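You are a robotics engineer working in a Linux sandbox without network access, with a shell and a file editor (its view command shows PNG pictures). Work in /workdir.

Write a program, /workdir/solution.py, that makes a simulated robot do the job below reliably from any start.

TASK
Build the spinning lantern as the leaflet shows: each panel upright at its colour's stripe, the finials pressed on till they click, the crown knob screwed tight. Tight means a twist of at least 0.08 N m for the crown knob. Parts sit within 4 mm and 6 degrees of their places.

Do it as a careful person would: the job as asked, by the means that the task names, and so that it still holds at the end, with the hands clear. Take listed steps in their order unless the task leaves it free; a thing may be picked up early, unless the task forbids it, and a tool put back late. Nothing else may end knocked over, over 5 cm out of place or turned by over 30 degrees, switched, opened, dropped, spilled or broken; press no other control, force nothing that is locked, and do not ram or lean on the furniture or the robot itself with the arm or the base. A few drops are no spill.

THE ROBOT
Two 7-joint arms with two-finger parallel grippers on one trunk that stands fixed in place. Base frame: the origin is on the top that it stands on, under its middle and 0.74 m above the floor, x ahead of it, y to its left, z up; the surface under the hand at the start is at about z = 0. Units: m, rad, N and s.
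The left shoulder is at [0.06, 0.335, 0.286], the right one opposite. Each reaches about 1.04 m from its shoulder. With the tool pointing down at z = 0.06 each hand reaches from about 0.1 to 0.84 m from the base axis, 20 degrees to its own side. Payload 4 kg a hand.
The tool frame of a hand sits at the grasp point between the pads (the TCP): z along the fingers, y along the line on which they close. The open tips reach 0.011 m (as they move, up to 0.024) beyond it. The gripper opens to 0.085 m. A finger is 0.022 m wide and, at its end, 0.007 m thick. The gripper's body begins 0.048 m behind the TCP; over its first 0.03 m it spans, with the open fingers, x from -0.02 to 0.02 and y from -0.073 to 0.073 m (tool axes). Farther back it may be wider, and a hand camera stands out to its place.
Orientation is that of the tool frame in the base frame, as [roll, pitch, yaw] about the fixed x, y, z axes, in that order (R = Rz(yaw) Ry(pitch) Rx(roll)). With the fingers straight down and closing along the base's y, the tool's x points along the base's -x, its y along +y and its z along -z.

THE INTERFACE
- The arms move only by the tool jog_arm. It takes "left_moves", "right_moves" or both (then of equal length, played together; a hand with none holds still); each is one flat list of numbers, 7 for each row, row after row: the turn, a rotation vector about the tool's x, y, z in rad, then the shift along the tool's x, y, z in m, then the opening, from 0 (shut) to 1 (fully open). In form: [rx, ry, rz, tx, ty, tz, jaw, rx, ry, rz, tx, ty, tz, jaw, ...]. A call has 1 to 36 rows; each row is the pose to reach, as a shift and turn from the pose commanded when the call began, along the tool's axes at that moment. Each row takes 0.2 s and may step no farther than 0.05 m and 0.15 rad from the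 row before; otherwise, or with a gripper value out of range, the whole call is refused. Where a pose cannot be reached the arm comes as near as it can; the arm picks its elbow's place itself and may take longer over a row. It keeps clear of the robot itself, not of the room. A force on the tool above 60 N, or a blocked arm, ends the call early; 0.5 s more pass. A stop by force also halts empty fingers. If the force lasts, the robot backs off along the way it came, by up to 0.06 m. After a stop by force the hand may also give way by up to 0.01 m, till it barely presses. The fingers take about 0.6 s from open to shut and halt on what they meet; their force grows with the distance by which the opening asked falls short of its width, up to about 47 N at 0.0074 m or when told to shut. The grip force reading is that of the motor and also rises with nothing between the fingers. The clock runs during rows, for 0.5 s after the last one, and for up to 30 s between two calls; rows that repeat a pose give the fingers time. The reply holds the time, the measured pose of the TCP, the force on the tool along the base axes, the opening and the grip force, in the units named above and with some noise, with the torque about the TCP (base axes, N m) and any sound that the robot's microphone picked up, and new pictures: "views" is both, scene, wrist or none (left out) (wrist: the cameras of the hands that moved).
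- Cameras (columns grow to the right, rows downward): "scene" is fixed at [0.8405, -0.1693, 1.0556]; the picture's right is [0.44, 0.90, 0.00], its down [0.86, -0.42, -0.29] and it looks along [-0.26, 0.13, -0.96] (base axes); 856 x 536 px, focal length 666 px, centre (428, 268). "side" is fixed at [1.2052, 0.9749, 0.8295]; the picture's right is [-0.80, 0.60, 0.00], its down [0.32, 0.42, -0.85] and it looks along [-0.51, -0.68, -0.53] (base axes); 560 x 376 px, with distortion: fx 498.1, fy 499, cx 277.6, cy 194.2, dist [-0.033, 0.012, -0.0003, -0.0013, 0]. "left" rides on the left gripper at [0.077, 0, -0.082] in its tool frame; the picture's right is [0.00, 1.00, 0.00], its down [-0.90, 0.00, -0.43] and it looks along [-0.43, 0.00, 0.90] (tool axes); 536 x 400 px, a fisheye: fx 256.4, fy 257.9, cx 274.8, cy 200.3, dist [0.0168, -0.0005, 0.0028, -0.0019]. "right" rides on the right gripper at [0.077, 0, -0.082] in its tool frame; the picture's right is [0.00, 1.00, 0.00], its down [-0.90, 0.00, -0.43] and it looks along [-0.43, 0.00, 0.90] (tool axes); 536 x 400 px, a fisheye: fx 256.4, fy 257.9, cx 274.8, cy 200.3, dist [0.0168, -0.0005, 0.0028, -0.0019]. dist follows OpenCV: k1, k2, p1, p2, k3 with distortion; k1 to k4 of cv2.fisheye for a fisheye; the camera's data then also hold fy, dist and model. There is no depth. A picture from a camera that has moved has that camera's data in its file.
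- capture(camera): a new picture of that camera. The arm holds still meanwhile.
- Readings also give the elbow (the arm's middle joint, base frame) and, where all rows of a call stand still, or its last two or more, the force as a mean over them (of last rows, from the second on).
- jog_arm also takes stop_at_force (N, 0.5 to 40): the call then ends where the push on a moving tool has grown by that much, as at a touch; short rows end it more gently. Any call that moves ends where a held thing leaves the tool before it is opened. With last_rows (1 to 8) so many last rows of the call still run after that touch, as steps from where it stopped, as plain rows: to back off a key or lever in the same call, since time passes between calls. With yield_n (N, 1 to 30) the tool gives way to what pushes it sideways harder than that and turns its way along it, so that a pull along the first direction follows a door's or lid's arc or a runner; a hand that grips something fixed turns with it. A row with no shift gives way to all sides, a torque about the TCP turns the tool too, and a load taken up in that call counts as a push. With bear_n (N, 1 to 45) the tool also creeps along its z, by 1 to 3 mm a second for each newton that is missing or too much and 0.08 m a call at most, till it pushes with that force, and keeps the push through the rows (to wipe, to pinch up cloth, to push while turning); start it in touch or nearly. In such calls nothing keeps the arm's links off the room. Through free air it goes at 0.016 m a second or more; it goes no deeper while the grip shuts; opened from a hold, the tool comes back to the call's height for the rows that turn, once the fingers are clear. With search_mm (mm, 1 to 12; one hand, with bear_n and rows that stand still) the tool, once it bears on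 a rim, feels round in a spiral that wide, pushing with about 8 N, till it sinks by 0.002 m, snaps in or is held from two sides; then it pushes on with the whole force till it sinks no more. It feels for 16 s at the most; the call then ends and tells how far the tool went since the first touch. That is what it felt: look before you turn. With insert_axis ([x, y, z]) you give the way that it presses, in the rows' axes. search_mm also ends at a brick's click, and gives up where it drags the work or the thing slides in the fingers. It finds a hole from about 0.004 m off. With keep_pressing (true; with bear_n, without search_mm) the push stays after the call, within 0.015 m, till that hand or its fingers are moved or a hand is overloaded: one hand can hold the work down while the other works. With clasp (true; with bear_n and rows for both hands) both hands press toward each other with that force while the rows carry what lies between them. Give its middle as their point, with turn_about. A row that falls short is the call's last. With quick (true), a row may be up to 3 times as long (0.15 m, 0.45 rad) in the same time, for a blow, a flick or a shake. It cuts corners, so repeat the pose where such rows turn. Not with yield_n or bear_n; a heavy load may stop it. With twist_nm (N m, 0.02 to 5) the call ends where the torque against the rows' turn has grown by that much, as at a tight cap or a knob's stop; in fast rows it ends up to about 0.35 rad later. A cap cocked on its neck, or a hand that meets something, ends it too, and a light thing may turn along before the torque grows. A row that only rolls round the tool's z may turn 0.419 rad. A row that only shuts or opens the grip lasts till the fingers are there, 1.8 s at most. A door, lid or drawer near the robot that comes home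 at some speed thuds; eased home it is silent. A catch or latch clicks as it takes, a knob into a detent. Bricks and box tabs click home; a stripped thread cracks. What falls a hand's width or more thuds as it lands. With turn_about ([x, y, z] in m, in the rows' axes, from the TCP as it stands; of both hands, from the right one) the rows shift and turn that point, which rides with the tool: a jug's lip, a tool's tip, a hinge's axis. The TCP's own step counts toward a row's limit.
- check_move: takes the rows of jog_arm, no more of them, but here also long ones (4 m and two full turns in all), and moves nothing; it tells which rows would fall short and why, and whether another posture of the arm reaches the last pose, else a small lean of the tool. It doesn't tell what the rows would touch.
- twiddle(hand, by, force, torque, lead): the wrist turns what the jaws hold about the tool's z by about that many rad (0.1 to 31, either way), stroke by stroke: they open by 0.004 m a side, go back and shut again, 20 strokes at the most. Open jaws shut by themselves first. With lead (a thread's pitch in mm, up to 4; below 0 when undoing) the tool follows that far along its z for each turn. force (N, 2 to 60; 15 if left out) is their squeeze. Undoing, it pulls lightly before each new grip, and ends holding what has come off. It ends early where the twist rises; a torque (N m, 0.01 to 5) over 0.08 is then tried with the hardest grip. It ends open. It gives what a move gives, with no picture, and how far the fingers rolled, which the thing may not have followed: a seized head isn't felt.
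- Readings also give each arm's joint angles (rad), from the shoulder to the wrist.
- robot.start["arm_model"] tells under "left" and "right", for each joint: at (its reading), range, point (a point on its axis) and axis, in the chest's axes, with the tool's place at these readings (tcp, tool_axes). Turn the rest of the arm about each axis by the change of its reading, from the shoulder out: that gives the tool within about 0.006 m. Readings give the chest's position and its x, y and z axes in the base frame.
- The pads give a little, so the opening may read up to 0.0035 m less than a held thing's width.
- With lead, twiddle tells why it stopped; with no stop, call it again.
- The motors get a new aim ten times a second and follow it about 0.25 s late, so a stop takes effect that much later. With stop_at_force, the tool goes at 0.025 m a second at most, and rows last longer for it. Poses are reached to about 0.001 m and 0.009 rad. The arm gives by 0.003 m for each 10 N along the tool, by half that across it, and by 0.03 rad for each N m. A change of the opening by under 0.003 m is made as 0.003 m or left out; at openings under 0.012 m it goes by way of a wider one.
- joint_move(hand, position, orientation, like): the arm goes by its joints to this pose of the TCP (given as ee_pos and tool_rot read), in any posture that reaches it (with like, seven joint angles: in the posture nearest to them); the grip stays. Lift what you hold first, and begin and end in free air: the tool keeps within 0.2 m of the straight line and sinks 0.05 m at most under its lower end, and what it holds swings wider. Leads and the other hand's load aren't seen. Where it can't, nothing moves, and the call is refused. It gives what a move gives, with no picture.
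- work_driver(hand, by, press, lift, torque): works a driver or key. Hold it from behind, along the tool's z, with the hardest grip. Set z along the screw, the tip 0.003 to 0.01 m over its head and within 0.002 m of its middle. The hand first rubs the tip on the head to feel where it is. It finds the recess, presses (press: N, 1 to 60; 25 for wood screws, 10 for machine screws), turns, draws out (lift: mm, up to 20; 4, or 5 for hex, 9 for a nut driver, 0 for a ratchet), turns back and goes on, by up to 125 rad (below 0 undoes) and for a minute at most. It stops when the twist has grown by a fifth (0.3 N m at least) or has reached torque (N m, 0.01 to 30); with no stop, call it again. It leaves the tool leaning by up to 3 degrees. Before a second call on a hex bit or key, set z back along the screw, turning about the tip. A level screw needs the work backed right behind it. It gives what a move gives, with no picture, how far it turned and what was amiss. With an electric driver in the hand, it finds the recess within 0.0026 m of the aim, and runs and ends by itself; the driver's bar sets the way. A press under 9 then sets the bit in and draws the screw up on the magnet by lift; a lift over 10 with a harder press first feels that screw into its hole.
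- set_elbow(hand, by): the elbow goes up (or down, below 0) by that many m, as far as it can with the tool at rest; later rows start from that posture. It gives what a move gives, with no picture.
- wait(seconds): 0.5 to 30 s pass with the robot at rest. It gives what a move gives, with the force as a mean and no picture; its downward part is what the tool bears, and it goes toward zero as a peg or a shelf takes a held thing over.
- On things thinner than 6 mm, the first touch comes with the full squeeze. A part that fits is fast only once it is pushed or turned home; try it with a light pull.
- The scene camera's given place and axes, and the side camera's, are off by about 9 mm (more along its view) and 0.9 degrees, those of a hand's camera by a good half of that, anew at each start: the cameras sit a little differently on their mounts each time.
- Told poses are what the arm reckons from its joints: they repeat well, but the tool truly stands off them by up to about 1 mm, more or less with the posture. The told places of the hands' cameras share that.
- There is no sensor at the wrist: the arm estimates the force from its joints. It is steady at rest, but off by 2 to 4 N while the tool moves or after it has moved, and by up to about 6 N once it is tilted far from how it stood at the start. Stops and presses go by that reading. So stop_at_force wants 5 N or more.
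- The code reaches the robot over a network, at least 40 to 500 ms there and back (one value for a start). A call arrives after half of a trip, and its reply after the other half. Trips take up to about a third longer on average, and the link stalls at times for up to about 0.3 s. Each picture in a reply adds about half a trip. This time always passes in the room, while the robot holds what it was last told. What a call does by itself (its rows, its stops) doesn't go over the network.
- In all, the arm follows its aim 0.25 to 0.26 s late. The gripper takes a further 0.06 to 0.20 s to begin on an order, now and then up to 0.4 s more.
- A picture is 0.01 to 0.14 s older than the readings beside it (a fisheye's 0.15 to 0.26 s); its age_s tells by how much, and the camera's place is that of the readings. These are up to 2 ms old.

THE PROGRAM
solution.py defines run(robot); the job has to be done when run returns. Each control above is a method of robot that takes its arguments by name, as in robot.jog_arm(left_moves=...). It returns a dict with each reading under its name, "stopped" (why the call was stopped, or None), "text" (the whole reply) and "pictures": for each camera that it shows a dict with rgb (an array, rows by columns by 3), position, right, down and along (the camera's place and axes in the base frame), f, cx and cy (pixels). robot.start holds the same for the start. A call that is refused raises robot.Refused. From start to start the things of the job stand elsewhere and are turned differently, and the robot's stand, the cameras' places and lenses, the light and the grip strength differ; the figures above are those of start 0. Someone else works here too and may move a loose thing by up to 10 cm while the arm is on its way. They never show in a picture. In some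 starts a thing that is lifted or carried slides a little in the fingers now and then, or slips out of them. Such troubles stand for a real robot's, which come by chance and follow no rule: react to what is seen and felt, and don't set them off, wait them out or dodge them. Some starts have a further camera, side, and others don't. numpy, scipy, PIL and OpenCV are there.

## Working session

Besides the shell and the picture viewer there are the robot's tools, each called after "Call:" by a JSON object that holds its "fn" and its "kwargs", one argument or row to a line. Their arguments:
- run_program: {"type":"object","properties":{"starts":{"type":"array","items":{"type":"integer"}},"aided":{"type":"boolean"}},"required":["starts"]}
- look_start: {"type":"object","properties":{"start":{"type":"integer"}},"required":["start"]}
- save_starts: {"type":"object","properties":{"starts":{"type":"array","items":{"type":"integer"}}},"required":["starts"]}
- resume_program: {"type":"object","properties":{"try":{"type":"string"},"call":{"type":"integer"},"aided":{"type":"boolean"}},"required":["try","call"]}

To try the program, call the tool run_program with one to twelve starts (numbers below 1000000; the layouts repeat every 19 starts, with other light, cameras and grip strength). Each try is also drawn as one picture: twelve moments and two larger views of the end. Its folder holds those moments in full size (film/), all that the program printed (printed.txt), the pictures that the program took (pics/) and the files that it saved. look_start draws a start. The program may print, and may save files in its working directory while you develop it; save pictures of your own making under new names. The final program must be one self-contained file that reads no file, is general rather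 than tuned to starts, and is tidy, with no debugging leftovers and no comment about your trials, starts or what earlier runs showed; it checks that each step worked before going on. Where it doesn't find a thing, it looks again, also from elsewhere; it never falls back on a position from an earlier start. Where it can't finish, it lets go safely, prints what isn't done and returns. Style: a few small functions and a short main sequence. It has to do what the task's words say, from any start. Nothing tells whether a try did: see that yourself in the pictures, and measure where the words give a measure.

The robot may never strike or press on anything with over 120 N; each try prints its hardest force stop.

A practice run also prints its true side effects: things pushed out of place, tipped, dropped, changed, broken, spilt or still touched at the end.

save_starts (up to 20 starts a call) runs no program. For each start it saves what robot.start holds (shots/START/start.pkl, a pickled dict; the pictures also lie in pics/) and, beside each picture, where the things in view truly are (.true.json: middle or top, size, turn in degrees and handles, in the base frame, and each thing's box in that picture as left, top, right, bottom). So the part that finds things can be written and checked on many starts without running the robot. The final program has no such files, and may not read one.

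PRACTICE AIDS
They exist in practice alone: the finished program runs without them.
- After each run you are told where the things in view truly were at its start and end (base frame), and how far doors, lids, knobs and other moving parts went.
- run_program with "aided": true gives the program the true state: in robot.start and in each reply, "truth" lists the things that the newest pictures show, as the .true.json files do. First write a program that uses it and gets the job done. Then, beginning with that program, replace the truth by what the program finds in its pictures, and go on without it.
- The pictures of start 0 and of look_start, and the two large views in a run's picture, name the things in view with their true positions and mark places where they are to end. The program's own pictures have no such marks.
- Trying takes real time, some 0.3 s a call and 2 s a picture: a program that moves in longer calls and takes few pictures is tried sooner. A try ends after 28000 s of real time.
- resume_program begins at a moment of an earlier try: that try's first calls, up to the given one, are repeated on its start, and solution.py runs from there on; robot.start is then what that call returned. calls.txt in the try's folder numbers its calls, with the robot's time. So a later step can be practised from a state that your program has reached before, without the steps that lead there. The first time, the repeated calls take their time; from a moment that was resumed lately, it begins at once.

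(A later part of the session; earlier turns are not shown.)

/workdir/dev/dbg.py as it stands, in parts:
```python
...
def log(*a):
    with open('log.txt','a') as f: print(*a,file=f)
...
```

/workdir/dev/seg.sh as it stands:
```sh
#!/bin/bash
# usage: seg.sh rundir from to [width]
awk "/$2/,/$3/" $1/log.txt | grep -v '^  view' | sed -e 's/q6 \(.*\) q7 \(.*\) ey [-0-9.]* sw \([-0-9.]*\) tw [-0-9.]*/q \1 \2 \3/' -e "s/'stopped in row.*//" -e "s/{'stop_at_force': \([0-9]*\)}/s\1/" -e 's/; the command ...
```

```bash
cd /workdir; dev/seg.sh runs/016_start46 12 13 210 | head -60; echo; echo ==== 51;  dev/seg.sh runs/016_start51 1 2 330
```

```text
r #10 play8  t 21.8 p [0.4856 0.0121 0.281 ] err [0.7 0.9 0.1 | 0.1 0.1 -0.4] gap 0.0851 0.0 F [-1.2  0.9  0.2] q 1.5 1.3 -0.33  
r #11 ELBOW -0.33 -> -0.18 t 23.0 p [0.4855 0.0112 0.2807] err [-0.0 0.3 0.4 | 0.0 0.1 -0.0] gap 0.0851 0.1 F [-0.9  0.7 -0.1] q 1.4 1.4 -0.18  
r #12 play5  t 24.8 p [0.5234 0.1101 0.2595] err [0.6 -0.2 0.5 | 0.2 0.1 0.2] gap 0.0851 0.0 F [0.3 1.3 0.7] q 1.6 1.8 -0.33  
r #15 play10  t 29.1 p [0.5218 0.0943 0.2277] err [0.0 0.6 0.3 | 0.2 -0.2 0.1] gap 0.0851 0.1 F [0.4 0.6 0.3] q 1.5 1.0 0.12  
r #16 play3  t 30.4 p [0.5201 0.0903 0.2194] err [-0.1 -0.4 0.6 | 0.2 -0.0 -0.1] gap 0.0851 0.1 F [0.6 1.4 0.4] q 1.5 0.7 0.15  
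r #18 play9  t 33.1 p [0.5211 0.1038 0.2193] err [-0.1 0.4 0.6 | -0.1 -0.2 0.1] gap 0.0851 0.0 F [0.2 0.1 0.5] q 1.5 -0.2 0.34  
r #19 ELBOW 0.34 -> 0.19 t 34.4 p [0.5212 0.1035 0.2199] err [-0.1 0.7 -0.0 | -0.0 -0.1 0.1] gap 0.0851 0.0 F [0.6 0.2 0.2] q 1.5 -0.3 0.19  
r #20 play8  t 36.6 p [0.5218 0.1205 0.2199] err [-0.3 -0.4 0.1 | -0.1 0.1 0.1] gap 0.0851 0.1 F [-0.4  0.1  1.4] q 1.6 -1.4 0.37  
r #21 ELBOW 0.37 -> 0.19 t 37.8 p [0.5219 0.1202 0.2196] err [-0.0 -0.2 0.4 | 0.0 0.1 -0.1] gap 0.0851 0.0 F [-0.1  1.1  1.5] q 1.5 -1.4 0.19  
r #22 play6  t 39.6 p [0.5228 0.1297 0.2198] err [0.3 -0.5 0.2 | 0.1 0.1 0.1] gap 0.0851 0.0 F [0.1 0.8 0.5] q 1.6 -2.1 0.30  
r #23 ELBOW 0.30 -> 0.30 t 40.5 p [0.5227 0.1297 0.2196] err [0.3 -0.4 0.4 | 0.1 0.1 0.0] gap 0.0851 0.0 F [0.  0.8 0.4] q 1.6 -2.1 0.30  
r #25 play10  t 43.4 p [0.4949 0.1148 0.2057] err [0.6 0.4 -0.3 | 0.1 0.1 -0.2] gap 0.0851 0.1 F [1.  1.4 0. ] q 1.4 -1.1 0.12  
r #26 play4  t 44.7 p [0.4844 0.1097 0.2   ] err [0.4 0.3 0.0 | -0.1 -0.0 0.1] gap 0.0851 0.1 F [ 0.5  0.6 -0.3] q 1.4 -0.8 0.05  
r #28 play4  t 47.0 p [0.4839 0.1102 0.1098] err [-0.1 -0.2 0.2 | -0.1 -0.0 0.2] gap 0.0851 0.1 F [-0.7 -0.7  0.4] q 1.1 -0.8 0.05  
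r #30 play4  t 48.6 p [0.484  0.1102 0.2   ] err [-0.0 -0.2 0.0 | -0.1 -0.0 0.2] gap 0.0851 0.0 F [-0.4  1.2  0.2] q 1.4 -0.8 0.04  
r #31 play10  t 51.3 p [ 0.6396 -0.1204  0.2198] err [-0.4 0.4 0.2 | 0.1 0.0 0.1] gap 0.0851 0.0 F [ 0.1  0.6 -0.1] q 1.4 -0.3 0.04  
r #33 play7  t 53.5 p [ 0.4997 -0.1198  0.2198] err [-0.3 -0.2 0.2 | -0.0 0.1 0.0] gap 0.0851 0.1 F [-0.3  0.3  0.5] q 1.2 -0.4 0.03  
r #35 play8  t 56.0 p [ 0.5006 -0.3202  0.2203] err [0.6 0.2 -0.3 | -0.0 0.1 0.1] gap 0.0851 0.1 F [0.2 1.  0.1] q 1.1 0.0 0.06  
r #37 play7  t 58.2 p [ 0.6406 -0.3196  0.2188] err [0.6 -0.4 1.2 | -0.0 -0.1 -0.0] gap 0.0851 0.0 F [0.5 1.9 0.1] q 1.3 0.0 0.09  
calibrated right [513.2 112.2 -0.0 | -0.0 0.0 -86.4] 0.9820384546703984 [-0.0 3.4 -9.5 | -0.2 0.3 -0.3]
l #44 play10  t 70.5 p [0.5104 0.1278 0.2274] err [0.1 0.0 0.6 | -0.2 -0.0 0.0] gap 0.0851 0.0 F [-2.3 -1.1  0.7] q 1.2 1.2 0.03  
l #45 play3  t 71.6 p [0.5098 0.1319 0.2195] err [0.0 -0.1 0.5 | -0.0 0.0 -0.0] gap 0.0851 0.1 F [-1.5  1.3 -0.3] q 1.2 1.0 -0.01  
l #51 ELBOW -0.30 -> -0.19 t 80.8 p [0.5112 0.0921 0.2206] err [-0.2 -0.2 -0.6 | -0.1 -0.2 0.2] gap 0.0851 0.0 F [-1.6 -0.5 -0.4] q 1.2 -1.8 -0.19  
l #53 play10  t 83.6 p [0.4837 0.1066 0.2056] err [0.0 0.2 -0.1 | -0.0 0.0 0.2] gap 0.0851 0.0 F [-0.9  0.1  1.9] q 1.1 -0.8 -0.03  
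l #54 play4  t 85.0 p [0.473  0.113  0.2002] err [-0.2 -0.8 -0.2 | 0.1 -0.1 -0.1] gap 0.0851 0.1 F [-1.   0.5 -0.7] q 1.1 -0.5 0.02  
l #56 play4  t 87.4 p [0.4736 0.1123 0.1091] err [0.4 -0.1 0.9 | 0.1 -0.1 -0.2] gap 0.0851 0.1 F [-1.2  2.  -0.2] q 0.8 -0.5 0.02  
l #58 play4  t 89.0 p [0.4732 0.112  0.2002] err [-0.0 0.2 -0.2 | 0.1 -0.0 -0.2] gap 0.0851 0.0 F [-2.6  0.4  0.8] q 1.1 -0.5 0.02  
l #59 play8  t 91.4 p [0.6398 0.2197 0.2202] err [-0.2 0.3 -0.2 | -0.0 0.1 0.3] gap 0.0851 0.0 F [-1.1  0.8 -0.1] q 1.4 -0.2 0.01  
l #61 play7  t 93.5 p [0.5001 0.2204 0.2199] err [0.1 -0.4 0.1 | 0.0 0.3 0.3] gap 0.0851 0.2 F [-2.2 -0.4 -1.4] q 1.1 -0.2 0.01  
l #63 play8  t 96.2 p [0.5004 0.4401 0.2198] err [0.4 -0.1 0.2 | -0.1 0.2 -0.2] gap 0.0851 0.1 F [-2.   1.1  1.9] q 1.1 0.3 -0.02  
l #65 play7  t 98.4 p [0.6404 0.439  0.2194] err [0.4 1.0 0.6 | -0.1 -0.1 -0.1] gap 0.0851 0.1 F [-1.1 -1.9  1.2] q 1.4 0.2 -0.03  
calibrated left [513.0 112.8 -0.0 | 0.0 0.0 -86.4] 0.9607617212082777 [2.1 1.5 -2.1 | 0.2 0.2 0.3]
found post [512.7 270.4 10.0 | -0.0 0.1 90.4] 0.9
found post [669.3 269.7 10.0 | -0.3 -0.2 89.9] 0.88
found post [616.8 270.4 10.0 | -0.0 -0.0 91.2] 0.84
found roof frame [488.2 456.8 6.6 | -0.2 0.0 18.8] 0.84
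found drum [644.1 1.7 -0.0 | 0.1 -0.4 3.2] 0.88
found vane wheel [522.7 -85.8 6.5 | -0.8 0.4 2.6] 0.79
found blue panel [478.1 -225.1 8.0 | 0.1 -1.7 -0.1] 0.92
found green panel [535.6 -224.9 8.0 | 0.2 -1.5 -0.1] 0.91
found yellow panel [593.3 -225.0 8.0 | 0.0 -1.3 -0.2] 0.85
found red panel [651.6 -225.4 8.0 | 0.1 -1.6 -0.1] 0.93
found tea light [689.5 -174.2 7.6 | -0.3 0.4 10.0] 0.94
found tea light [677.6 -61.5 8.7 | -0.3 0.7 1.8] 0.9
found spindle [564.8 271.6 8.0 | 0.6 -0.1 1.2] 0.69
found crown knob [619.7 405.7 6.0 | 0.4 -0.1 2.8] 0.83
found finial [670.0 378.3 6.8 | -0.1 0.1 -2.1] 0.96
found finial [670.0 426.4 6.1 | -0.1 0.1 -2.3] 0.93
found finial [641.1 332.0 15.5 | -1.9 90.0 1.9] 0.9
found finial [653.7 503.8 14.2 | 83.7 58.6 -83.7] 0.77
STEP 0 tea light call 66 cpu 38 wall 292
PICK tea light right cost 0.41 grip [-2.4 -1.4 35.2 | -170.8 -45.8 -14.9] at [677.6 -61.5 8.2 | -0.3 0.7 1.8] goal [514.7 84.9 18.0 | 0.0 0.0 18.6]
r #67 play12  t 131.9 p [ 0.6756 -0.0625  0.0971] err [-0.1 -0.2 0.4 | 0.0 0.0 0.0] gap 0.042 0.0 F [-0.5  0.5  0.5] q 1.0 0.2 -0.03  
fit lantern plinth v20 sup 1.00/372 d [0.9 0.4 -0.1 | -0.0 -0.0 -0.1] at [513.4 112.0 -0.1 | -0.0 -0.0 -86.5]
r #75 play7  t 144.6 p [0.5129 0.0824 0.0775] err [0.0 -0.1 0.7 | 0.2 0.1 -0.2] gap 0.0296 10.9 F [0.3 0.6 0.7] q 0.7 0.1 -0.05  
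r #76 play14 s8 t 148.3 p [0.513  0.0824 0.0536] err [0.2 -0.0 -0.0 | 0.2 0.2 -0.2] gap 0.0296 10.8 F [-0.3  0.2  0.7] q 0.7 0.1 -0.06 TOUCH row 14 {
height -0.6 lateral [0.1262 0.17  ]
r #77 play1  t 149.4 p [0.513  0.0824 0.0535] err [0.2 -0.0 0.1 | 0.1 0.1 -0.2] gap 0.0416 0.1 F [-0.3  0.   0.2] q 0.7 0.1 -0.06  
r #78 play4  t 150.8 p [0.5128 0.0816 0.1019] err [-0.5 0.4 -0.4 | 0.2 0.2 -0.2] gap 0.0416 0.2 F [ 0.2 -0.2  0.1] q 0.8 0.1 -0.06  
fit lantern plinth v21 sup 1.00/333 d [0.0 0.0 0.3 | 0.0 0.0 0.1] at [513.4 111.9 0.2 | -0.0 0.0 -86.3]

==== 51
r #1 play9  t 2.4 p [ 0.4073 -0.2079  0.3459] err [-0.2 0.1 -0.1 | 0.1 0.0 0.1] gap 0.0853 0.0 F [-0.3  2.2  0.4] q 1.4 1.7 -0.12  
r #2 play8  t 4.6 p [ 0.3715 -0.2889  0.3537] err [0.1 0.1 -0.3 | 0.1 0.3 -0.1] gap 0.0853 0.1 F [ 0.1  1.8 -0.2] q 1.4 0.9 -0.01  
r #3 play8  t 6.8 p [ 0.3403 -0.3602  0.3598] err [0.3 0.2 0.2 | 0.1 -0.1 0.0] gap 0.0853 0.1 F [-1.1  3.6 -0.1] q 1.5 0.1 0.02  
l #4 play9  t 9.3 p [0.3633 0.2964 0.3565] err [0.4 -0.1 0.2 | -0.1 -0.2 0.1] gap 0.0853 0.0 F [ 0.1 -1.1 -1.1] q 1.5 1.8 0.31  
l #5 ELBOW 0.31 -> 0.17 t 10.5 p [0.3635 0.2964 0.3565] err [0.3 -0.3 0.2 | -0.1 -0.2 0.1] gap 0.0853 0.0 F [-0.4 -0.2 -1.3] q 1.4 1.9 0.17  
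l #6 play8  t 12.7 p [0.3505 0.3305 0.3586] err [-0.2 0.4 -0.2 | -0.2 0.2 0.1] gap 0.0853 0.1 F [ 0.6 -1.9  0.1] q 1.5 0.9 0.18  
l #7 play8  t 14.9 p [0.3401 0.3597 0.36  ] err [0.1 0.3 0.0 | -0.1 -0.0 0.1] gap 0.0853 0.2 F [ 0.2 -1.2 -0.4] q 1.5 -0.0 0.18  
r #9 play9  t 19.1 p [ 0.4198 -0.1844  0.3231] err [0.9 -0.4 0.0 | -0.1 -0.2 -0.1] gap 0.0853 0.1 F [-0.6  1.9 -0.1] q 1.4 0.5 -0.14  
r #10 play8  t 21.2 p [0.5103 0.015  0.2808] err [0.8 0.2 0.2 | 0.2 0.0 -0.2] gap 0.0853 0.0 F [-1.9  0.9 -1. ] q 1.5 1.2 -0.52  
r #11 ELBOW -0.52 -> -0.27 t 22.7 p [0.51   0.0142 0.2809] err [0.3 -0.5 0.1 | 0.1 0.0 0.0] gap 0.0853 0.0 F [-0.8  1.9 -2.2] q 1.5 1.3 -0.27  
r #12 play5  t 24.3 p [0.5557 0.1141 0.2593] err [0.3 -0.0 0.7 | 0.1 0.2 0.0] gap 0.0853 0.1 F [-1.9  0.7 -1.3] q 1.8 1.9 -0.45  
r #13 ELBOW -0.45 -> -0.13 t 25.8 p [0.5557 0.1141 0.2602] err [0.3 -0.0 -0.2 | 0.0 0.1 0.1] gap 0.0853 0.0 F [-1.7  1.8 -1.3] q 1.8 2.0 -0.13  
r #15 play10  t 28.5 p [0.5526 0.0982 0.228 ] err [0.0 -0.6 0.0 | 0.1 -0.0 -0.1] gap 0.0853 0.1 F [-0.4  1.7  1. ] q 1.6 1.0 0.01  
r #16 play3  t 29.7 p [0.5523 0.0941 0.22  ] err [-0.2 -0.2 0.0 | 0.1 0.0 0.1] gap 0.0853 0.0 F [-1.2 -0.9  0.8] q 1.5 0.7 0.05  
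r #18 play9  t 32.2 p [0.5525 0.1081 0.219 ] err [-0.6 -0.2 1.0 | 0.2 -0.1 0.1] gap 0.0853 0.1 F [ 0.4  0.1 -2.2] q 1.6 -0.3 0.19  
r #19 play8  t 34.4 p [0.5535 0.124  0.2199] err [-0.2 0.2 0.1 | -0.0 0.1 -0.2] gap 0.0853 0.1 F [-0.7  0.   0.9] q 1.7 -1.4 0.32  
r #20 ELBOW 0.32 -> 0.33 t 35.3 p [0.5535 0.1238 0.22  ] err [-0.1 0.4 -0.0 | -0.1 0.1 -0.4] gap 0.0853 0.1 F [-0.8  0.1  1.3] q 1.7 -1.4 0.33  
r #21 play6  t 37.0 p [0.5543 0.134  0.2194] err [-0.1 -0.0 0.6 | 0.0 0.3 -0.2] gap 0.0853 0.0 F [-0.6 -0.3 -0.6] q 1.7 -2.1 0.40  
r #22 ELBOW 0.40 -> 0.16 t 38.5 p [0.5542 0.1342 0.2201] err [-0.3 0.0 -0.1 | 0.1 0.2 -0.3] gap 0.0853 0.1 F [-1.   0.6 -0.4] q 1.7 -2.2 0.16  
r #24 play10  t 41.2 p [0.5267 0.1193 0.2048] err [0.3 0.0 0.7 | -0.1 0.1 -0.1] gap 0.0853 0.1 F [-0.3  1.4  0.6] q 1.5 -1.2 -0.01  
r #25 play4  t 42.6 p [0.5156 0.1137 0.1998] err [-0.4 0.3 0.2 | 0.0 0.1 0.1] gap 0.0853 0.1 F [0.2 2.6 1. ] q 1.4 -0.8 -0.07  
r #27 play3  t 44.6 p [0.5161 0.1142 0.11  ] err [0.1 -0.2 0.0 | 0.0 0.1 0.1] gap 0.0853 0.2 F [ 0.   0.  -0.6] q 1.2 -0.8 -0.06  
r #29 play4  t 46.1 p [0.5155 0.1141 0.2004] err [-0.5 -0.1 -0.4 | 0.0 0.1 0.1] gap 0.0853 0.0 F [ 0.7  0.9 -2.8] q 1.4 -0.8 -0.06  
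r #30 play9  t 48.7 p [ 0.6402 -0.12    0.219 ] err [0.2 0.0 1.0 | 0.0 0.0 0.1] gap 0.0853 0.1 F [-1.1 -1.5 -1.3] q 1.4 -0.4 -0.06  
r #32 play7  t 50.8 p [ 0.5005 -0.1198  0.2201] err [0.5 -0.2 -0.1 | 0.0 0.1 0.1] gap 0.0853 0.0 F [ 0.   3.  -0.2] q 1.2 -0.5 -0.05  
r #34 play8  t 53.2 p [ 0.5006 -0.3207  0.2197] err [0.6 0.7 0.3 | 0.0 -0.1 0.0] gap 0.0853 0.1 F [-0.4  2.5 -0.8] q 1.1 -0.0 -0.02  
r #36 play7  t 55.4 p [ 0.6408 -0.3198  0.2194] err [0.8 -0.2 0.6 | -0.1 -0.2 -0.1] gap 0.0853 0.2 F [-0.3  2.1 -0.1] q 1.3 -0.0 -0.02  
calibrated right [566.7 110.5 0.0 | -0.0 0.0 165.1] 0.9520544782493571 [-5.3 4.4 4.9 | -0.5 0.3 0.2]
l #38 play9  t 58.3 p [0.4238 0.2681 0.3231] err [0.1 -0.3 0.1 | -0.2 0.1 0.1] gap 0.0853 0.1 F [-0.1  1.4  0.1] q 1.4 1.0 -0.21  
l #39 play8  t 60.5 p [0.5191 0.1629 0.2809] err [-0.0 -0.2 0.2 | -0.1 0.2 0.4] gap 0.0853 0.1 F [-1.2  0.8 -0.2] q 1.4 2.0 -0.30  
l #40 ELBOW -0.30 -> -0.20 t 61.7 p [0.519  0.1631 0.2812] err [-0.1 0.0 -0.1 | 0.1 0.3 0.0] gap 0.0853 0.1 F [0.3 0.6 0.4] q 1.3 1.9 -0.20  
l #41 play5  t 63.3 p [0.5671 0.1109 0.2601] err [-0.6 0.2 -0.1 | -0.2 0.0 -0.1] gap 0.0853 0.0 F [-0.5  1.3  1.1] q 1.4 2.4 -0.13  
l #43 play10  t 66.0 p [0.5635 0.1257 0.2284] err [0.6 0.4 -0.4 | 0.1 -0.0 0.0] gap 0.0853 0.0 F [-0.9  0.5  0.4] q 1.3 1.5 -0.29  
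l #44 ELBOW -0.29 -> -0.18 t 67.2 p [0.564  0.1262 0.2281] err [0.0 -0.1 -0.1 | 0.0 -0.0 -0.1] gap 0.0853 0.0 F [ 0.3  0.4 -1.4] q 1.3 1.4 -0.18  
l #45 play3  t 68.4 p [0.5629 0.1301 0.2197] err [0.0 0.3 0.3 | -0.1 -0.1 0.2] gap 0.0853 0.1 F [ 0.6 -0.3  0.4] q 1.3 1.2 -0.21  
l #47 play9  t 70.9 p [0.5639 0.1158 0.22  ] err [0.3 0.4 -0.1 | -0.2 0.0 -0.2] gap 0.0853 0.2 F [-0.8  0.6  0.8] q 1.3 0.3 -0.38  
l #48 ELBOW -0.38 -> -0.30 t 72.0 p [0.5639 0.1162 0.2202] err [0.2 0.0 -0.3 | -0.2 0.1 -0.0] gap 0.0853 0.0 F [-1.1  0.9 -0.3] q 1.3 0.2 -0.30  
l #49 play8  t 74.2 p [0.5642 0.1006 0.22  ] err [-0.1 -0.3 -0.0 | -0.3 0.1 -0.2] gap 0.0853 0.0 F [-0.7  1.1 -0.1] q 1.3 -0.9 -0.48  
l #50 ELBOW -0.48 -> -0.26 t 75.7 p [0.5645 0.1006 0.2202] err [0.1 -0.1 -0.2 | -0.2 0.0 0.0] gap 0.0853 0.1 F [-0.3  1.7  0.9] q 1.3 -1.0 -0.26  
l #51 play6  t 77.4 p [0.565  0.0902 0.22  ] err [-0.3 0.1 0.0 | -0.1 -0.2 -0.2] gap 0.0853 0.1 F [-1.   1.4 -0.5] q 1.3 -1.7 -0.38  
l #52 ELBOW -0.38 -> -0.30 t 78.5 p [0.5651 0.0905 0.2204] err [-0.0 0.2 -0.4 | -0.1 -0.2 -0.1] gap 0.0853 0.0 F [-0.7  1.  -0.8] q 1.3 -1.7 -0.30  
l #54 play10  t 81.3 p [0.5366 0.1045 0.2061] err [-0.7 0.3 -0.6 | -0.2 0.2 0.3] gap 0.0853 0.2 F [0.6 1.2 0.9] q 1.2 -0.7 -0.11  
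l #55 play4  t 82.6 p [0.5269 0.1104 0.1998] err [0.2 0.1 0.2 | -0.1 0.2 0.1] gap 0.0853 0.0 F [-0.2 -0.7 -0.2] q 1.1 -0.4 -0.04  
l #57 play3  t 84.7 p [0.5261 0.1096 0.1095] err [-0.6 0.9 0.5 | 0.0 0.0 0.1] gap 0.0853 0.1 F [-0.6  0.5  0.9] q 0.9 -0.4 -0.04  
l #59 play4  t 86.2 p [0.5266 0.1108 0.2002] err [-0.1 -0.3 -0.2 | 0.0 0.0 0.1] gap 0.0853 0.0 F [-0.1 -0.3 -0.6] q 1.1 -0.4 -0.04  
l #60 play7  t 88.2 p [0.6399 0.2206 0.2202] err [-0.1 -0.6 -0.2 | 0.0 -0.1 0.1] gap 0.0853 0.0 F [-1.4 -0.1  0.1] q 1.4 -0.1 -0.06  
l #62 play7  t 90.3 p [0.4997 0.2196 0.22  ] err [-0.3 0.4 0.0 | 0.0 0.0 0.1] gap 0.0853 0.1 F [-1.3  0.4 -0.7] q 1.1 -0.2 -0.03  
l #64 play8  t 92.8 p [0.4994 0.4405 0.2194] err [-0.6 -0.5 0.6 | 0.0 0.0 -0.0] gap 0.0853 0.1 F [-0.6  0.5  0.4] q 1.1 0.3 -0.06  
l #66 play7  t 94.9 p [0.6391 0.4392 0.22  ] err [-0.9 0.8 0.0 | 0.0 -0.1 0.1] gap 0.0853 0.0 F [-1.5  1.2 -0.4] q 1.4 0.3 -0.09  
calibrated left [567.2 110.8 -0.0 | -0.0 -0.0 165.0] 0.957098939452986 [2.3 2.5 -2.4 | -0.1 0.4 -0.1]
found post [460.9 270.1 10.0 | -0.0 0.0 90.1] 0.93
found post [512.9 270.0 10.0 | -0.1 -0.0 90.0] 0.88
found post [616.9 270.4 10.0 | -0.1 -0.1 89.9] 0.84
found post [668.7 270.2 10.0 | -0.1 0.1 89.6] 0.82
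found roof frame [456.3 472.0 6.9 | -0.3 -0.2 21.4] 0.81
found drum [630.5 -64.1 9.0 | -0.3 0.5 5.1] 0.8
found vane wheel [486.7 -90.1 8.1 | -0.9 -0.4 -1.8] 0.76
found blue panel [477.3 -224.6 8.0 | -0.0 -1.7 -0.0] 0.89
found green panel [534.7 -224.3 8.0 | 0.2 -1.3 -0.1] 0.94
found yellow panel [592.5 -224.3 8.0 | 0.2 -1.4 -0.0] 0.82
found red panel [651.1 -224.3 8.0 | 0.3 -1.8 -0.0] 0.92
found tea light [699.6 -209.4 5.5 | 2.4 23.8 12.9] 0.92
found tea light [699.6 -276.9 6.6 | -2.9 23.9 -15.9] 0.91
found spindle [564.3 272.4 8.0 | 1.8 0.4 -7.0] 0.75
found crown knob [633.5 415.7 20.1 | -67.0 70.7 67.0] 0.68
found finial [669.8 377.8 7.1 | -0.1 -0.1 -2.0] 0.95
found finial [670.0 329.8 7.5 | 0.0 0.1 5.9] 0.95
found finial [670.1 473.9 7.2 | -0.1 -0.1 -4.7] 0.87
PICK tea light right cost 2.91 grip [-3.8 -3.8 36.0 | -157.2 -65.1 -27.7] at [699.6 -276.9 6.1 | -2.9 23.9 -15.9] goal [540.2 118.1 18.0 | 0.0 -0.0 15.0]
r #68 play11  t 128.2 p [ 0.7102 -0.2794  0.0951] err [0.4 -0.3 -0.2 | 0.2 0.0 -0.1] gap 0.0424 0.0 F [ 0.1  1.8 -0.7] q 1.4 0.5 -0.17  
fit sight tea light v19 sup 0.97/71 d [-1.1 -0.4 -0.4 | -2.3 1.6 0.3] at [698.3 -277.0 6.2 | -4.9 25.8 -15.2]
fit both tea light v19 sup 0.86/195 d [-1.0 -0.3 -0.1 | -2.3 1.6 0.2] at [698.6 -277.0 6.4 | -4.9 25.8 -15.2]
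r #70 play2  t 129.3 p [ 0.7141 -0.286   0.0833] err [0.2 -0.2 0.6 | -0.0 0.0 -0.3] gap 0.0424 0.0 F [ 0.5 -1.5  0.6] q 1.5 0.5 -0.16  
r #71 play9 s8 t 131.8 p [ 0.7105 -0.2791  0.0405] err [0.1 0.5 0.4 | -0.0 0.0 -0.3] gap 0.0424 0.0 F [0.3 2.7 1. ] q 1.4 0.5 -0.16  
r #72 play1  t 133.0 p [ 0.7106 -0.2792  0.0408] err [0.1 0.6 0.1 | -0.0 0.0 -0.2] gap 0.0291 12.9 F [0.3 2.8 1.1] q 1.4 0.5 -0.16  
r #73 play7  t 135.0 p [ 0.714  -0.2861  0.0838] err [0.0 -0.3 0.1 | -0.0 0.0 -0.2] gap 0.0291 13.2 F [ 0.4  3.3 -2. ] q 1.5 0.5 -0.17  
r #74 play31  t 141.8 p [0.5205 0.0829 0.0922] err [-0.2 0.5 0.4 | 0.1 -0.2 0.0] gap 0.0291 12.8 F [-0.5  3.3  2.3] q 0.5 0.3 -0.20  
fit lantern plinth v20 sup 0.99/341 d [0.6 0.8 -0.0 | 0.0 -0.0 -0.0] at [566.4 110.2 -0.0 | 0.0 0.0 165.0]
fit load tea light v20 sup 0.91/77 d [0.3 0.5 -1.6 | 1.0 -1.0 -0.0] at [523.2 88.0 54.6 | 1.1 -0.7 15.0]
in hand change [0.1 -0.2 1.6 | 0.0 1.4 0.0] first 0.89
r #76 play7  t 144.1 p [0.5376 0.1134 0.08  ] err [0.5 0.3 -0.2 | 0.0 0.0 -0.1] gap 0.0291 12.8 F [-1.   1.1 -0.3] q 0.6 0.3 -0.20  
r #77 play15 s8 t 147.8 p [0.5377 0.1138 0.0545] err [0.8 0.2 0.4 | 0.0 0.0 -0.1] gap 0.0291 13.4 F [1.  1.4 1.9] q 0.5 0.3 -0.20 TOUCH row 15 {
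height -1.2 lateral [0.6155 0.6347]
r #78 play1  t 149.0 p [0.5377 0.1138 0.0544] err [0.7 0.2 0.5 | 0.0 0.0 -0.1] gap 0.0416 0.0 F [1.  1.3 1.3] q 0.5 0.3 -0.20  
r #79 play4  t 150.3 p [0.5378 0.1136 0.1018] err [0.7 0.4 0.3 | 0.0 0.0 -0.1] gap 0.0416 0.0 F [0.1 3.3 0.5] q 0.6 0.3 -0.20  
fit lantern plinth v21 sup 1.00/310 d [-0.7 -1.0 0.0 | -0.0 0.0 0.0] at [567.3 111.0 0.0 | 0.0 -0.0 165.0]
fit placed tea light v21 sup 0.94/72 d [-0.9 -0.9 -0.9 | 0.9 -0.6 0.0] at [540.5 118.1 17.1 | 1.0 1.1 165.0]
STEP 1 tea light call 80 cpu 39 wall 368
PICK tea light right cost 4.08 grip [-5.5 -5.5 36.0 | -58.0 140.0 15.5] at [699.6 -209.4 6.1 | 2.4 23.8 12.9] goal [594.4 103.7 18.0 | 0.0 0.0 -60.0]
r #81 play11  t 153.6 p [ 0.5673 -0.0048  0.0996] err [0.3 -0.1 -0.0 | -0.1 -0.1 0.2] gap 0.0416 0.0 F [-0.9  1.2  0.6] q 0.9 -0.6 0.11  
r #82 play14  t 157.0 p [ 0.6218 -0.1212  0.1454] err [-0.4 0.2 0.0 | -0.1 0.1 0.3] gap 0.0416 0.0 F [0.2 3.5 0.4] q 1.4 -1.3 0.28  
r #83 ELBOW 0.28 -> 0.07 t 158.3 p [ 0.622  -0.1215  0.1456] err [-0.0 0.1 -0.2 | -0.0 0.2 0.1] gap 0.0416 0.1 F [-0.3  2.   0.7] q 1.4 -1.4 0.07  
r #84 play11  t 161.1 p [ 0.7106 -0.2161  0.1457] err [-0.1 -0.2 -0.4 | -0.2 0.0 0.2] gap 0.0416 0.1 F [-0.8  2.9  0. ] q 1.6 -2.1 0.09  
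r #85 play3  t 162.2 p [ 0.7098 -0.216   0.0945] err [0.5 0.3 0.2 | -0.3 0.0 0.1] gap 0.0416 0.1 F [-0.1  1.9  1.5] q 1.5 -2.1 0.09  
fit sight tea light v22 sup 0.86/85 d [-0.6 -0.2 0.2 | -3.2 4.4 -2.1] at [699.2 -209.7 6.5 | -1.7 27.8 11.6]
fit both tea light v22 sup 0.84/190 d [-0.7 -0.1 0.3 | -1.5 4.1 -5.4] at [699.1 -209.7 6.6 | -0.7 27.8 8.0]
r #87 play2  t 163.6 p [ 0.7268 -0.2244  0.0854] err [-0.3 0.3 0.4 | 0.3 -0.1 0.1] gap 0.0416 0.0 F [-1.1  0.9  0.2] q 1.7 -2.2 0.09  
r #88 play10 s8 t 166.2 p [ 0.7126 -0.2145  0.0418] err [-0.5 0.1 -0.7 | 0.3 -0.1 0.1] gap 0.0416 0.0 F [1.1 0.  0.6] q 1.5 -2.1 0.11  
r #89 play1  t 167.3 p [ 0.7125 -0.2145  0.0415] err [-0.4 0.1 -0.4 | 0.3 -0.1 0.1] gap 0.0291 12.6 F [ 1.2 -0.1  0.7] q 1.5 -2.1 0.11  
r #90 play8  t 169.5 p [ 0.7263 -0.2247  0.0862] err [0.1 0.8 -0.3 | 0.3 -0.1 0.1] gap 0.0291 12.6 F [-0.8  2.9 -1.1] q 1.7 -2.2 0.09  
r #91 play12  t 172.1 p [ 0.7211 -0.2169  0.1236] err [0.0 0.0 -0.0 | 0.0 -0.0 -0.0] gap 0.0291 12.7 F [-0.1  0.6 -1.2] q 1.9 -2.2 -0.30  
TEXT right hand out of reach, approached as far as the arm can: row 5 (row 5: joint 4 at its end (1 is at the shoulder); short by 0.007 m and 0.105 rad) | right joints allow a turn about the tool's z of: [0.873, -5.236] [-0.03, 0.0, 0.06]
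r #92 play2  t 176.0 p [ 0.7191 -0.2176  0.1425] err [1.8 1.0 1.2 | 0.1 -0.4 0.0] gap 0.0291 12.5 F [ 1.1  2.6 -3.5] q 1.9 -2.2 -0.34  
r #93 ELBOW -0.34 -> -0.21 t 176.9 p [ 0.7197 -0.2171  0.1432] err [1.0 0.9 0.6 | 0.2 -0.4 0.0] gap 0.0291 12.9 F [ 0.8  3.1 -1.9] q 1.9 -2.2 -0.21  
l #94 play11  t 179.9 p [0.3398 0.3603 0.3598] err [-0.2 -0.3 0.2 | 0.0 0.0 0.1] gap 0.0853 0.0 F [0.5 0.1 0. ] q 1.5 0.1 0.01  
r #95 play17  t 181.1 p [ 0.7196 -0.2171  0.143 ] err [-0.0 0.0 0.0 | 0.0 -0.0 -0.0] gap 0.0291 12.4 F [ 0.2  3.  -1.8] q 1.9 -2.2 -0.08  
TEXT right hand out of reach, approached as far as the arm can: row 3 (row 3: joint 4 at its end (1 is at the shoulder); short by 0.007 m and 0.122 rad) | right joints allow a turn about the tool's z of: [0.873, -5.236] [-0.44, -0.05, 0.2]
r #96 play2  t 185.6 p [ 0.7174 -0.2175  0.162 ] err [1.7 1.3 1.2 | 0.3 -0.2 0.2] gap 0.0291 12.3 F [ 0.   0.7 -3.1] q 2.0 -2.2 -0.47  
r #97 ELBOW -0.47 -> -0.42 t 186.4 p [ 0.7176 -0.217   0.1627] err [1.0 1.6 0.7 | 0.4 -0.1 0.1] gap 0.0291 12.7 F [-0.1  1.1 -2.2] q 1.9 -2.2 -0.42  
l #98 play4  t 187.9 p [0.3405 0.3601 0.3597] err [0.5 -0.1 0.3 | 0.0 0.0 0.1] gap 0.0853 0.1 F [ 0.3 -0.1 -0.1] q 1.5 0.1 0.01  
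r #99 play15  t 189.1 p [ 0.7175 -0.217   0.1626] err [-0.0 0.0 0.0 | -0.0 0.0 -0.0] gap 0.0291 12.6 F [-0.1  1.1 -2.3] q 2.0 -2.2 -0.59  
TEXT right hand out of reach, approached as far as the arm can: row 3 (row 3: joint 4 at its end (1 is at the shoulder); short by 0.007 m and 0.122 rad) | right joints allow a turn about the tool's z of: [0.873, -5.236] [-0.14, 0.04, 0.01]
r #100 play2  t 193.8 p [ 0.7151 -0.218   0.181 ] err [2.4 1.0 1.6 | 0.2 -0.4 -0.0] gap 0.0291 12.5 F [ 0.4  2.  -1.9] q 2.0 -2.2 -0.92  
r #101 ELBOW -0.92 -> -0.91 t 194.6 p [ 0.715  -0.2171  0.1815] err [1.6 1.7 1.5 | 0.4 -0.3 0.0] gap 0.0291 12.7 F [ 0.9  2.6 -2.6] q 2.0 -2.2 -0.91  
r #102 play18  t 199.0 p [ 0.5321 -0.2875  0.1904] err [0.6 -0.7 -2.5 | -0.5 -0.2 -0.2] gap 0.0291 12.3 F [0.2 2.4 0.6] q 1.4 -1.2 -0.08  
r #103 play18  t 203.2 p [ 0.3429 -0.3606  0.2958] err [2.9 0.6 -4.3 | 0.1 -0.3 0.1] gap 0.0291 12.7 F [-0.6  0.7 -2. ] q 1.2 0.1 0.01  
r #104 play4  t 204.6 p [ 0.3439 -0.361   0.3646] err [3.9 1.0 -4.6 | 0.1 -0.4 0.1] gap 0.0291 12.2 F [-1.7  2.6 -2.2] q 1.5 0.1 0.02  
l #105 play4  t 206.0 p [0.3405 0.3601 0.3597] err [0.5 -0.1 0.3 | 0.0 0.0 0.1] gap 0.0853 0.0 F [ 0.2 -0.3  0.1] q 1.5 0.1 0.01  
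```

```bash
cd /workdir; cat > dev/seg.sh <<'E'
#!/bin/bash
# usage: seg.sh run:start STEP [width] [maxlines]  (log of that step)
d=$(ls -d /workdir/runs/$(printf %03d $((10#${1%%:*})))_*start${1##*:})
awk -v s=$2 '/^STEP /{p=($2==s)} p' $d/log.txt | grep -v '^  view' | sed -e 's/^ *//' -e "s/{'stop_at_force': \([0-9]*\)}/s\1/" -e 's/ t [0-9.]* p / /' -e 's/ q6 \([-0-9.]*\) q7 \([-0-9.]*\) ey [-0-9.]* sw \([-0-9.]*\) tw [-0-9.]*/ q \1 \2 \3/' -e 's/err \[[^|]*| [^]]*\] //' | cut -c1-${3:-160} | head -${4:-60}
E
dev/seg.sh 16:46 12 150 42; echo ==== 55; dev/seg.sh 16:55 17 170 22; echo === 58;  dev/seg.sh 16:58 2 150 40
```

```text
STEP 12 red panel call 279 cpu 68 wall 1142
PICK red panel right cost 0.55 grip [-0.0 -17.1 87.0 | 122.0 -122.0 10.7] at [651.6 -225.4 8.0 | 0.1 -1.6 -0.1] goal [458.4 108.8 26.0 | -0.0 0.0 -176
r #280 play11  [ 0.5952 -0.1351  0.1761] gap 0.0141 0.0 F [-1.   1.1 -1. ] q 1.1 -1.2 0.18  
r #281 play8  [ 0.649  -0.2422  0.1681] gap 0.0141 0.1 F [0.2 0.8 0.3] q 1.2 -1.6 0.35  
r #282 ELBOW 0.35 -> 0.26 [ 0.649  -0.2422  0.1686] gap 0.0141 0.1 F [ 1.   1.  -0.7] q 1.2 -1.7 0.26  
fit sight red panel v75 sup 0.88/123 d [-1.1 0.1 0.0 | 0.2 -0.4 -0.1] at [650.6 -225.2 8.0 | 0.3 -2.0 -0.1]
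fit both red panel v75 sup 0.76/464 d [0.1 0.2 -0.0 | 0.1 -0.0 0.0] at [651.7 -225.2 8.0 | 0.1 -1.7 -0.0]
r #284 play2  [ 0.6473 -0.2425  0.1594] gap 0.0141 0.1 F [ 0.9  2.1 -0.2] q 1.2 -1.7 0.26  
r #285 play13 s8 [ 0.6494 -0.2427  0.0947] gap 0.0141 0.0 F [0.1 1.8 1. ] q 1.1 -1.7 0.26  
r #286 play1  [ 0.6489 -0.2426  0.0949] gap 0.0029 38.5 F [-0.1  2.2  2.3] q 1.1 -1.7 0.26  
r #287 play10  [ 0.6471 -0.2423  0.159 ] gap 0.0029 38.3 F [-0.2  1.  -1.1] q 1.2 -1.7 0.26  
r #288 play10  [ 0.5826 -0.128   0.1592] gap 0.0029 38.7 F [0.1 1.  0.3] q 0.9 -1.0 0.04  
r #289 play8  [ 0.5207 -0.0162  0.1591] gap 0.0 35.2 F [ 0.  -0.3  0.2] q 0.8 -0.2 -0.18 stopped in row 8 (right hand): the held thing left the tool; 
SLIP red panel [520.7 -16.2 159.1 | -168.5 -51.7 -14.8]
r #290 play1  [ 0.5205 -0.0161  0.1589] gap 0.0148 0.0 F [ 0.5 -0.6  0.4] q 0.8 -0.2 -0.18  
r #291 play9  [ 0.47   -0.0661  0.1899] gap 0.0148 0.0 F [0.5 0.  1.1] q 1.1 -0.6 -0.08  
r #293 play6  [0.4696 0.0345 0.1907] gap 0.0148 0.1 F [-0.1  1.8  0.9] q 1.2 -0.8 -0.10  
r #295 play7  [ 0.5409 -0.0166  0.1895] gap 0.0148 0.1 F [-1.2  0.5  0.1] q 1.2 -0.6 -0.09  
r #297 play7  [ 0.6407 -0.1204  0.2196] gap 0.0148 0.0 F [-0.9  1.1  1.2] q 1.4 -0.4 -0.09  
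r #299 play7  [ 0.4997 -0.1204  0.2199] gap 0.0148 0.1 F [0.  1.5 0.6] q 1.2 -0.5 -0.08  
r #301 play8  [ 0.5004 -0.3205  0.2204] gap 0.0148 0.1 F [-0.3 -0.2 -0.5] q 1.1 -0.0 -0.04  
r #303 play7  [ 0.6408 -0.3195  0.2205] gap 0.0148 0.0 F [ 0.6  1.1 -0.3] q 1.3 -0.0 -0.05  
found red panel [577.0 147.1 8.0 | 0.5 -0.7 9.9] 0.53
PICK red panel left cost 10.51 grip [0.0 17.1 87.0 | -122.0 122.0 10.7] at [577.0 147.1 8.0 | 0.5 -0.7 9.9] goal [458.4 108.8 26.0 | 0.0 0.0 3.6]
l #305 play12  [0.5515 0.1855 0.1995] gap 0.0152 0.1 F [-2.1 -0.5  1.1] q 1.4 0.8 0.01  
l #306 play6  [0.5735 0.1633 0.1922] gap 0.0152 0.0 F [-1.2 -1.6  1. ] q 1.3 0.9 0.03  
fit sight red panel v83 sup 0.42/45 d [-2.5 -0.5 0.0 | 0.0 -0.2 -1.5] at [574.6 146.2 8.0 | 0.6 -0.9 8.4]
! not sighted
l #308 play10  [0.5326 0.1143 0.1923] gap 0.0152 0.1 F [-1.2 -1.1  0.2] q 1.2 0.0 -0.09  
l #309 play6  [0.5166 0.096  0.1899] gap 0.0152 0.1 F [-1.1 -1.2  0.3] q 1.1 -0.3 -0.14  
l #311 play6  [0.5165 0.1964 0.1901] gap 0.0152 0.0 F [-1.9 -1.1 -0.5] q 1.1 -0.2 -0.12  
l #313 play8  [0.5964 0.1466 0.1896] gap 0.0152 0.1 F [-1.7  0.8 -0.7] q 1.2 -0.2 -0.15  
r #315 play8  [ 0.6396 -0.1195  0.2202] gap 0.0148 0.1 F [-0.4 -0.1  0.4] q 1.4 -0.4 -0.05  
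r #317 play7  [ 0.4993 -0.1208  0.2204] gap 0.0148 0.0 F [ 0.1  0.5 -0.2] q 1.2 -0.5 -0.04  
r #319 play8  [ 0.5006 -0.3201  0.2197] gap 0.0148 0.0 F [ 0.4  2.2 -0.5] q 1.1 -0.0 -0.01  
r #321 play7  [ 0.6406 -0.32    0.2193] gap 0.0148 0.1 F [ 0.1  0.5 -0.2] q 1.3 -0.0 -0.03  
l #323 play6  [0.6398 0.2208 0.2193] gap 0.0152 0.1 F [-0.9  0.7 -0.5] q 1.4 -0.1 -0.16  
l #325 play7  [0.4997 0.2197 0.22  ] gap 0.0152 0.0 F [-1.6 -1.1  0.3] q 1.1 -0.1 -0.12  
l #327 play8  [0.4995 0.4398 0.2197] gap 0.0152 0.0 F [-0.6  0.6  1. ] q 1.1 0.4 -0.14  
l #329 play7  [0.64   0.4397 0.2195] gap 0.0152 0.0 F [-2.5  1.1 -0.2] q 1.4 0.3 -0.22  
r #331 play8  [ 0.6398 -0.1202  0.2204] gap 0.0148 0.1 F [-0.9  1.4 -0.1] q 1.4 -0.4 -0.04  
r #333 play7  [ 0.5    -0.1203  0.22  ] gap 0.0148 0.1 F [ 0.6 -0.1 -0.4] q 1.2 -0.5 -0.03  
==== 55
STEP 17 finial call 415 cpu 87 wall 1832
PICK finial left cost 4.40 grip [17.5 0.0 8.0 | -127.3 -0.0 127.3] at [680.5 214.9 16.0 | 2.4 -90.0 2.4] goal [520.0 230.0 16.0 | -69.3 -69.3 -69.3]
r #416 play9  [ 0.3394 -0.3596  0.3601] gap 0.0139 0.1 F [-1.8  1.5  0.1] q 1.5 0.1 -0.02  
l #417 play15  [0.6714 0.2149 0.078 ] gap 0.0279 0.0 F [0.3 1.1 0.4] q 1.1 -0.2 0.02  
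fit sight finial v100 sup 0.91/41 d [0.0 -3.9 -0.4 | 2.0 0.0 -0.0] at [681.1 211.1 16.1 | 4.0 -89.9 4.0]
fit both finial v100 sup 0.49/100 d [0.1 -4.0 -0.3 | 1.5 0.0 -0.0] at [681.1 211.0 16.1 | 3.6 -90.0 3.6]
l #419 play2  [0.6727 0.2102 0.069 ] gap 0.0279 0.1 F [-0.8  0.9 -0.1] q 1.1 -0.3 0.02  
l #420 play8 s8 [0.6739 0.2104 0.0447] gap 0.0279 0.1 F [ 0.7 -0.1  1.7] q 1.0 -0.3 0.02 TOUCH row 8  {'stopped in row 8 (left hand)': "the force on the tool changed by a
! grab failed
l #421 play1  [0.6733 0.2109 0.0447] gap 0.0279 0.0 F [ 1.  -0.1  1.5] q 1.0 -0.3 0.02  
l #422 play3  [0.6728 0.2105 0.0689] gap 0.0279 0.0 F [ 0.5  1.  -0.3] q 1.1 -0.3 0.02  
PICK finial left cost 12.40 grip [17.5 0.0 8.0 | -127.3 -0.0 127.3] at [681.1 211.1 16.0 | 4.0 -89.9 4.0] goal [520.0 230.0 16.0 | -69.3 -69.3 -69.3]
l #423 play4  [0.6735 0.2105 0.078 ] gap 0.0279 0.0 F [ 0.9 -0.2 -0.3] q 1.1 -0.3 0.02  
fit sight finial v101 sup 0.94/41 d [0.0 -0.1 0.2 | -0.3 0.0 -0.0] at [680.9 210.9 16.0 | 3.7 -89.9 3.7]
fit both finial v101 sup 0.91/82 d [0.1 -0.1 0.1 | -0.3 0.0 -0.0] at [681.0 211.0 16.1 | 3.7 -89.9 3.7]
l #425 play2  [0.6726 0.2105 0.0683] gap 0.0279 0.1 F [0.9 0.3 1.2] q 1.1 -0.3 0.02  
l #426 play7 s8 [0.6735 0.211  0.0445] gap 0.0279 0.0 F [0.7 2.3 1.1] q 1.0 -0.3 0.02 TOUCH row 7  {'stopped in row 7 (left hand)': "the force on the tool changed by as m
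! grab failed
l #427 play1  [0.6734 0.2108 0.0445] gap 0.0279 0.0 F [0.7 2.1 0.8] q 1.0 -0.3 0.02  
l #428 play3  [0.6735 0.2104 0.0681] gap 0.0279 0.0 F [ 0.7  2.2 -0.1] q 1.1 -0.3 0.02  
PICK finial left cost 12.40 grip [17.5 0.0 8.0 | -127.3 -0.0 127.3] at [681.0 211.0 16.0 | 3.7 -89.9 3.7] goal [520.0 230.0 16.0 | -69.3 -69.3 -69.3]
l #429 play4  [0.6728 0.2106 0.0781] gap 0.0279 0.0 F [ 0.4  1.9 -0.8] q 1.1 -0.3 0.02  
=== 58
STEP 2 spindle call 91 cpu 40 wall 383
PICK spindle left cost 0.78 grip [0.0 0.0 92.5 | 173.9 46.6 -0.0] at [564.5 272.7 8.0 | 2.2 0.2 -4.5] goal [540.6 108.0 8.5 | -0.0 -0.0 -57.5]
l #92 play8  [0.5641 0.2681 0.1809] gap 0.0164 0.0 F [-0.7  0.5  1.2] q 1.1 -0.5 -0.06  
fit sight spindle v25 sup 0.61/73 d [-0.8 -2.4 0.1 | -1.2 -0.1 -0.9] at [563.6 270.3 8.0 | 1.0 0.2 -5.4]
fit both spindle v25 sup 0.69/259 d [0.4 -2.6 0.1 | -1.9 -0.4 -1.5] at [564.8 270.1 8.0 | 0.3 -0.1 -6.0]
l #94 play2  [0.5646 0.2697 0.1715] gap 0.0164 0.0 F [0.  0.  1.5] q 1.1 -0.5 -0.05  
l #95 play15 s8 [0.5651 0.2698 0.0997] gap 0.0164 0.0 F [ 0.  -0.8  1.4] q 0.9 -0.5 -0.05  
l #96 play1  [0.5653 0.2698 0.1001] gap 0.0047 43.9 F [-0.1 -0.9  1.6] q 0.9 -0.5 -0.05  
l #97 play10  [0.5653 0.2691 0.1715] gap 0.0047 44.0 F [ 0.   0.8 -0.6] q 1.1 -0.5 -0.06  
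r #98 play15  [ 0.3697 -0.2842  0.3396] gap 0.0411 0.0 F [0.4 0.8 0.8] q 1.5 -0.3 -0.01  
r #99 play3  [ 0.3404 -0.3589  0.3608] gap 0.0411 0.0 F [-0.6  1.2 -0.3] q 1.5 0.1 -0.00  
l #100 play12  [0.5104 0.1241 0.1945] gap 0.0047 43.7 F [0.3 0.6 1.2] q 1.1 -0.0 0.09  
r #101 play13  [ 0.5041 -0.0811  0.1889] gap 0.0411 0.0 F [-0.3  0.   0.8] q 1.0 -0.4 -0.08  
fit lantern plinth v26 sup 0.96/367 d [0.1 0.2 0.1 | -0.0 0.0 -0.1] at [540.8 108.0 0.1 | -0.0 -0.0 -57.6]
fit lantern plinth v27 sup 0.93/283 d [-0.3 -0.1 -0.1 | -0.0 0.0 0.1] at [540.5 108.2 -0.0 | -0.0 0.0 -57.5]
fit load spindle v26 sup 0.61/110 d [-1.4 -0.9 1.8 | -0.8 1.5 0.0] at [508.5 124.7 104.1 | -0.1 1.6 -57.3]
fit load spindle v27 sup 0.61/110 d [-1.4 -0.9 1.8 | -0.8 1.5 0.0] at [508.5 124.7 104.1 | -0.1 1.6 -57.3]
in hand change [0.5 0.2 -1.7 | 0.1 -1.7 0.0] first 0.57
offsets []
l #104 play9  [0.5404 0.1085 0.1321] gap 0.0047 43.3 F [0.3 0.4 2.1] q 0.9 -0.0 0.10  
l #105 play18 s8 [0.5414 0.108  0.1173] gap 0.0047 43.5 F [-0.4  1.2  2. ] q 0.9 -0.0 0.10 TOUCH row 9  {'stopped in row 9 (left hand)': "the force on
height 18.4 lateral [ 0.754  -0.3392]
fit lantern plinth v28 sup 0.96/399 d [0.0 -0.3 -0.0 | -0.0 0.0 0.0] at [540.6 107.9 0.0 | -0.0 -0.0 -57.6]
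fit lantern plinth v29 sup 0.92/254 d [-0.1 0.1 -0.1 | 0.0 0.0 0.1] at [540.6 108.0 -0.1 | -0.0 0.0 -57.5]
fit load spindle v28 sup 0.72/77 d [-3.0 -2.2 -0.3 | -1.1 1.5 0.0] at [538.2 108.9 26.6 | -0.3 1.9 -57.7]
fit load spindle v29 sup 0.72/77 d [-3.0 -2.2 -0.3 | -1.1 1.5 0.0] at [538.2 108.9 26.6 | -0.3 1.9 -57.7]
in hand change [-1.3 0.2 0.4 | -0.2 -1.9 -0.0] first 0.70
! caught; now height 18.0
l #108 play4  [0.5412 0.1084 0.1337] gap 0.0047 44.0 F [-0.1  0.6  0.7] q 1.0 -0.0 0.10  
l #109 play9  [0.5097 0.1243 0.1904] gap 0.0047 43.4 F [-0.7  0.   1.7] q 1.0 -0.0 0.09  
r #110 play4  [ 0.5042 -0.081   0.1889] gap 0.0411 0.0 F [-0.3 -0.1  0.8] q 1.0 -0.4 -0.08  
fit lantern plinth v30 sup 0.96/369 d [-0.1 0.4 -0.0 | 0.0 -0.0 0.0] at [540.8 108.1 0.0 | -0.0 -0.0 -57.5]
fit lantern plinth v31 sup 0.93/284 d [-0.2 -0.1 -0.0 | -0.0 0.0 0.0] at [540.7 108.2 -0.0 | -0.0 -0.0 -57.5]
fit load spindle v30 sup 0.68/112 d [3.3 2.4 -0.1 | 1.2 -1.6 -0.0] at [513.1 122.4 99.6 | 0.2 -2.1 -57.6]
fit load spindle v31 sup 0.68/112 d [3.3 2.4 -0.1 | 1.2 -1.6 -0.0] at [513.1 122.4 99.6 | 0.2 -2.1 -57.6]
in hand change [1.5 -0.2 0.1 | 0.2 1.9 0.0] first 0.67
offsets []
l #113 play9  [0.5407 0.109  0.1327] gap 0.0047 43.5 F [-0.4  0.7  0.6] q 1.0 -0.0 0.10  
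l #114 play18 s8 [0.541  0.1078 0.0999] gap 0.0047 42.9 F [-0.1  0.5  2.2] q 0.9 -0.0 0.10 TOUCH row 18 {'stopped in row 18 (left hand)': "the force o
height 0.4 lateral [ 0.5444 -0.7412]
```

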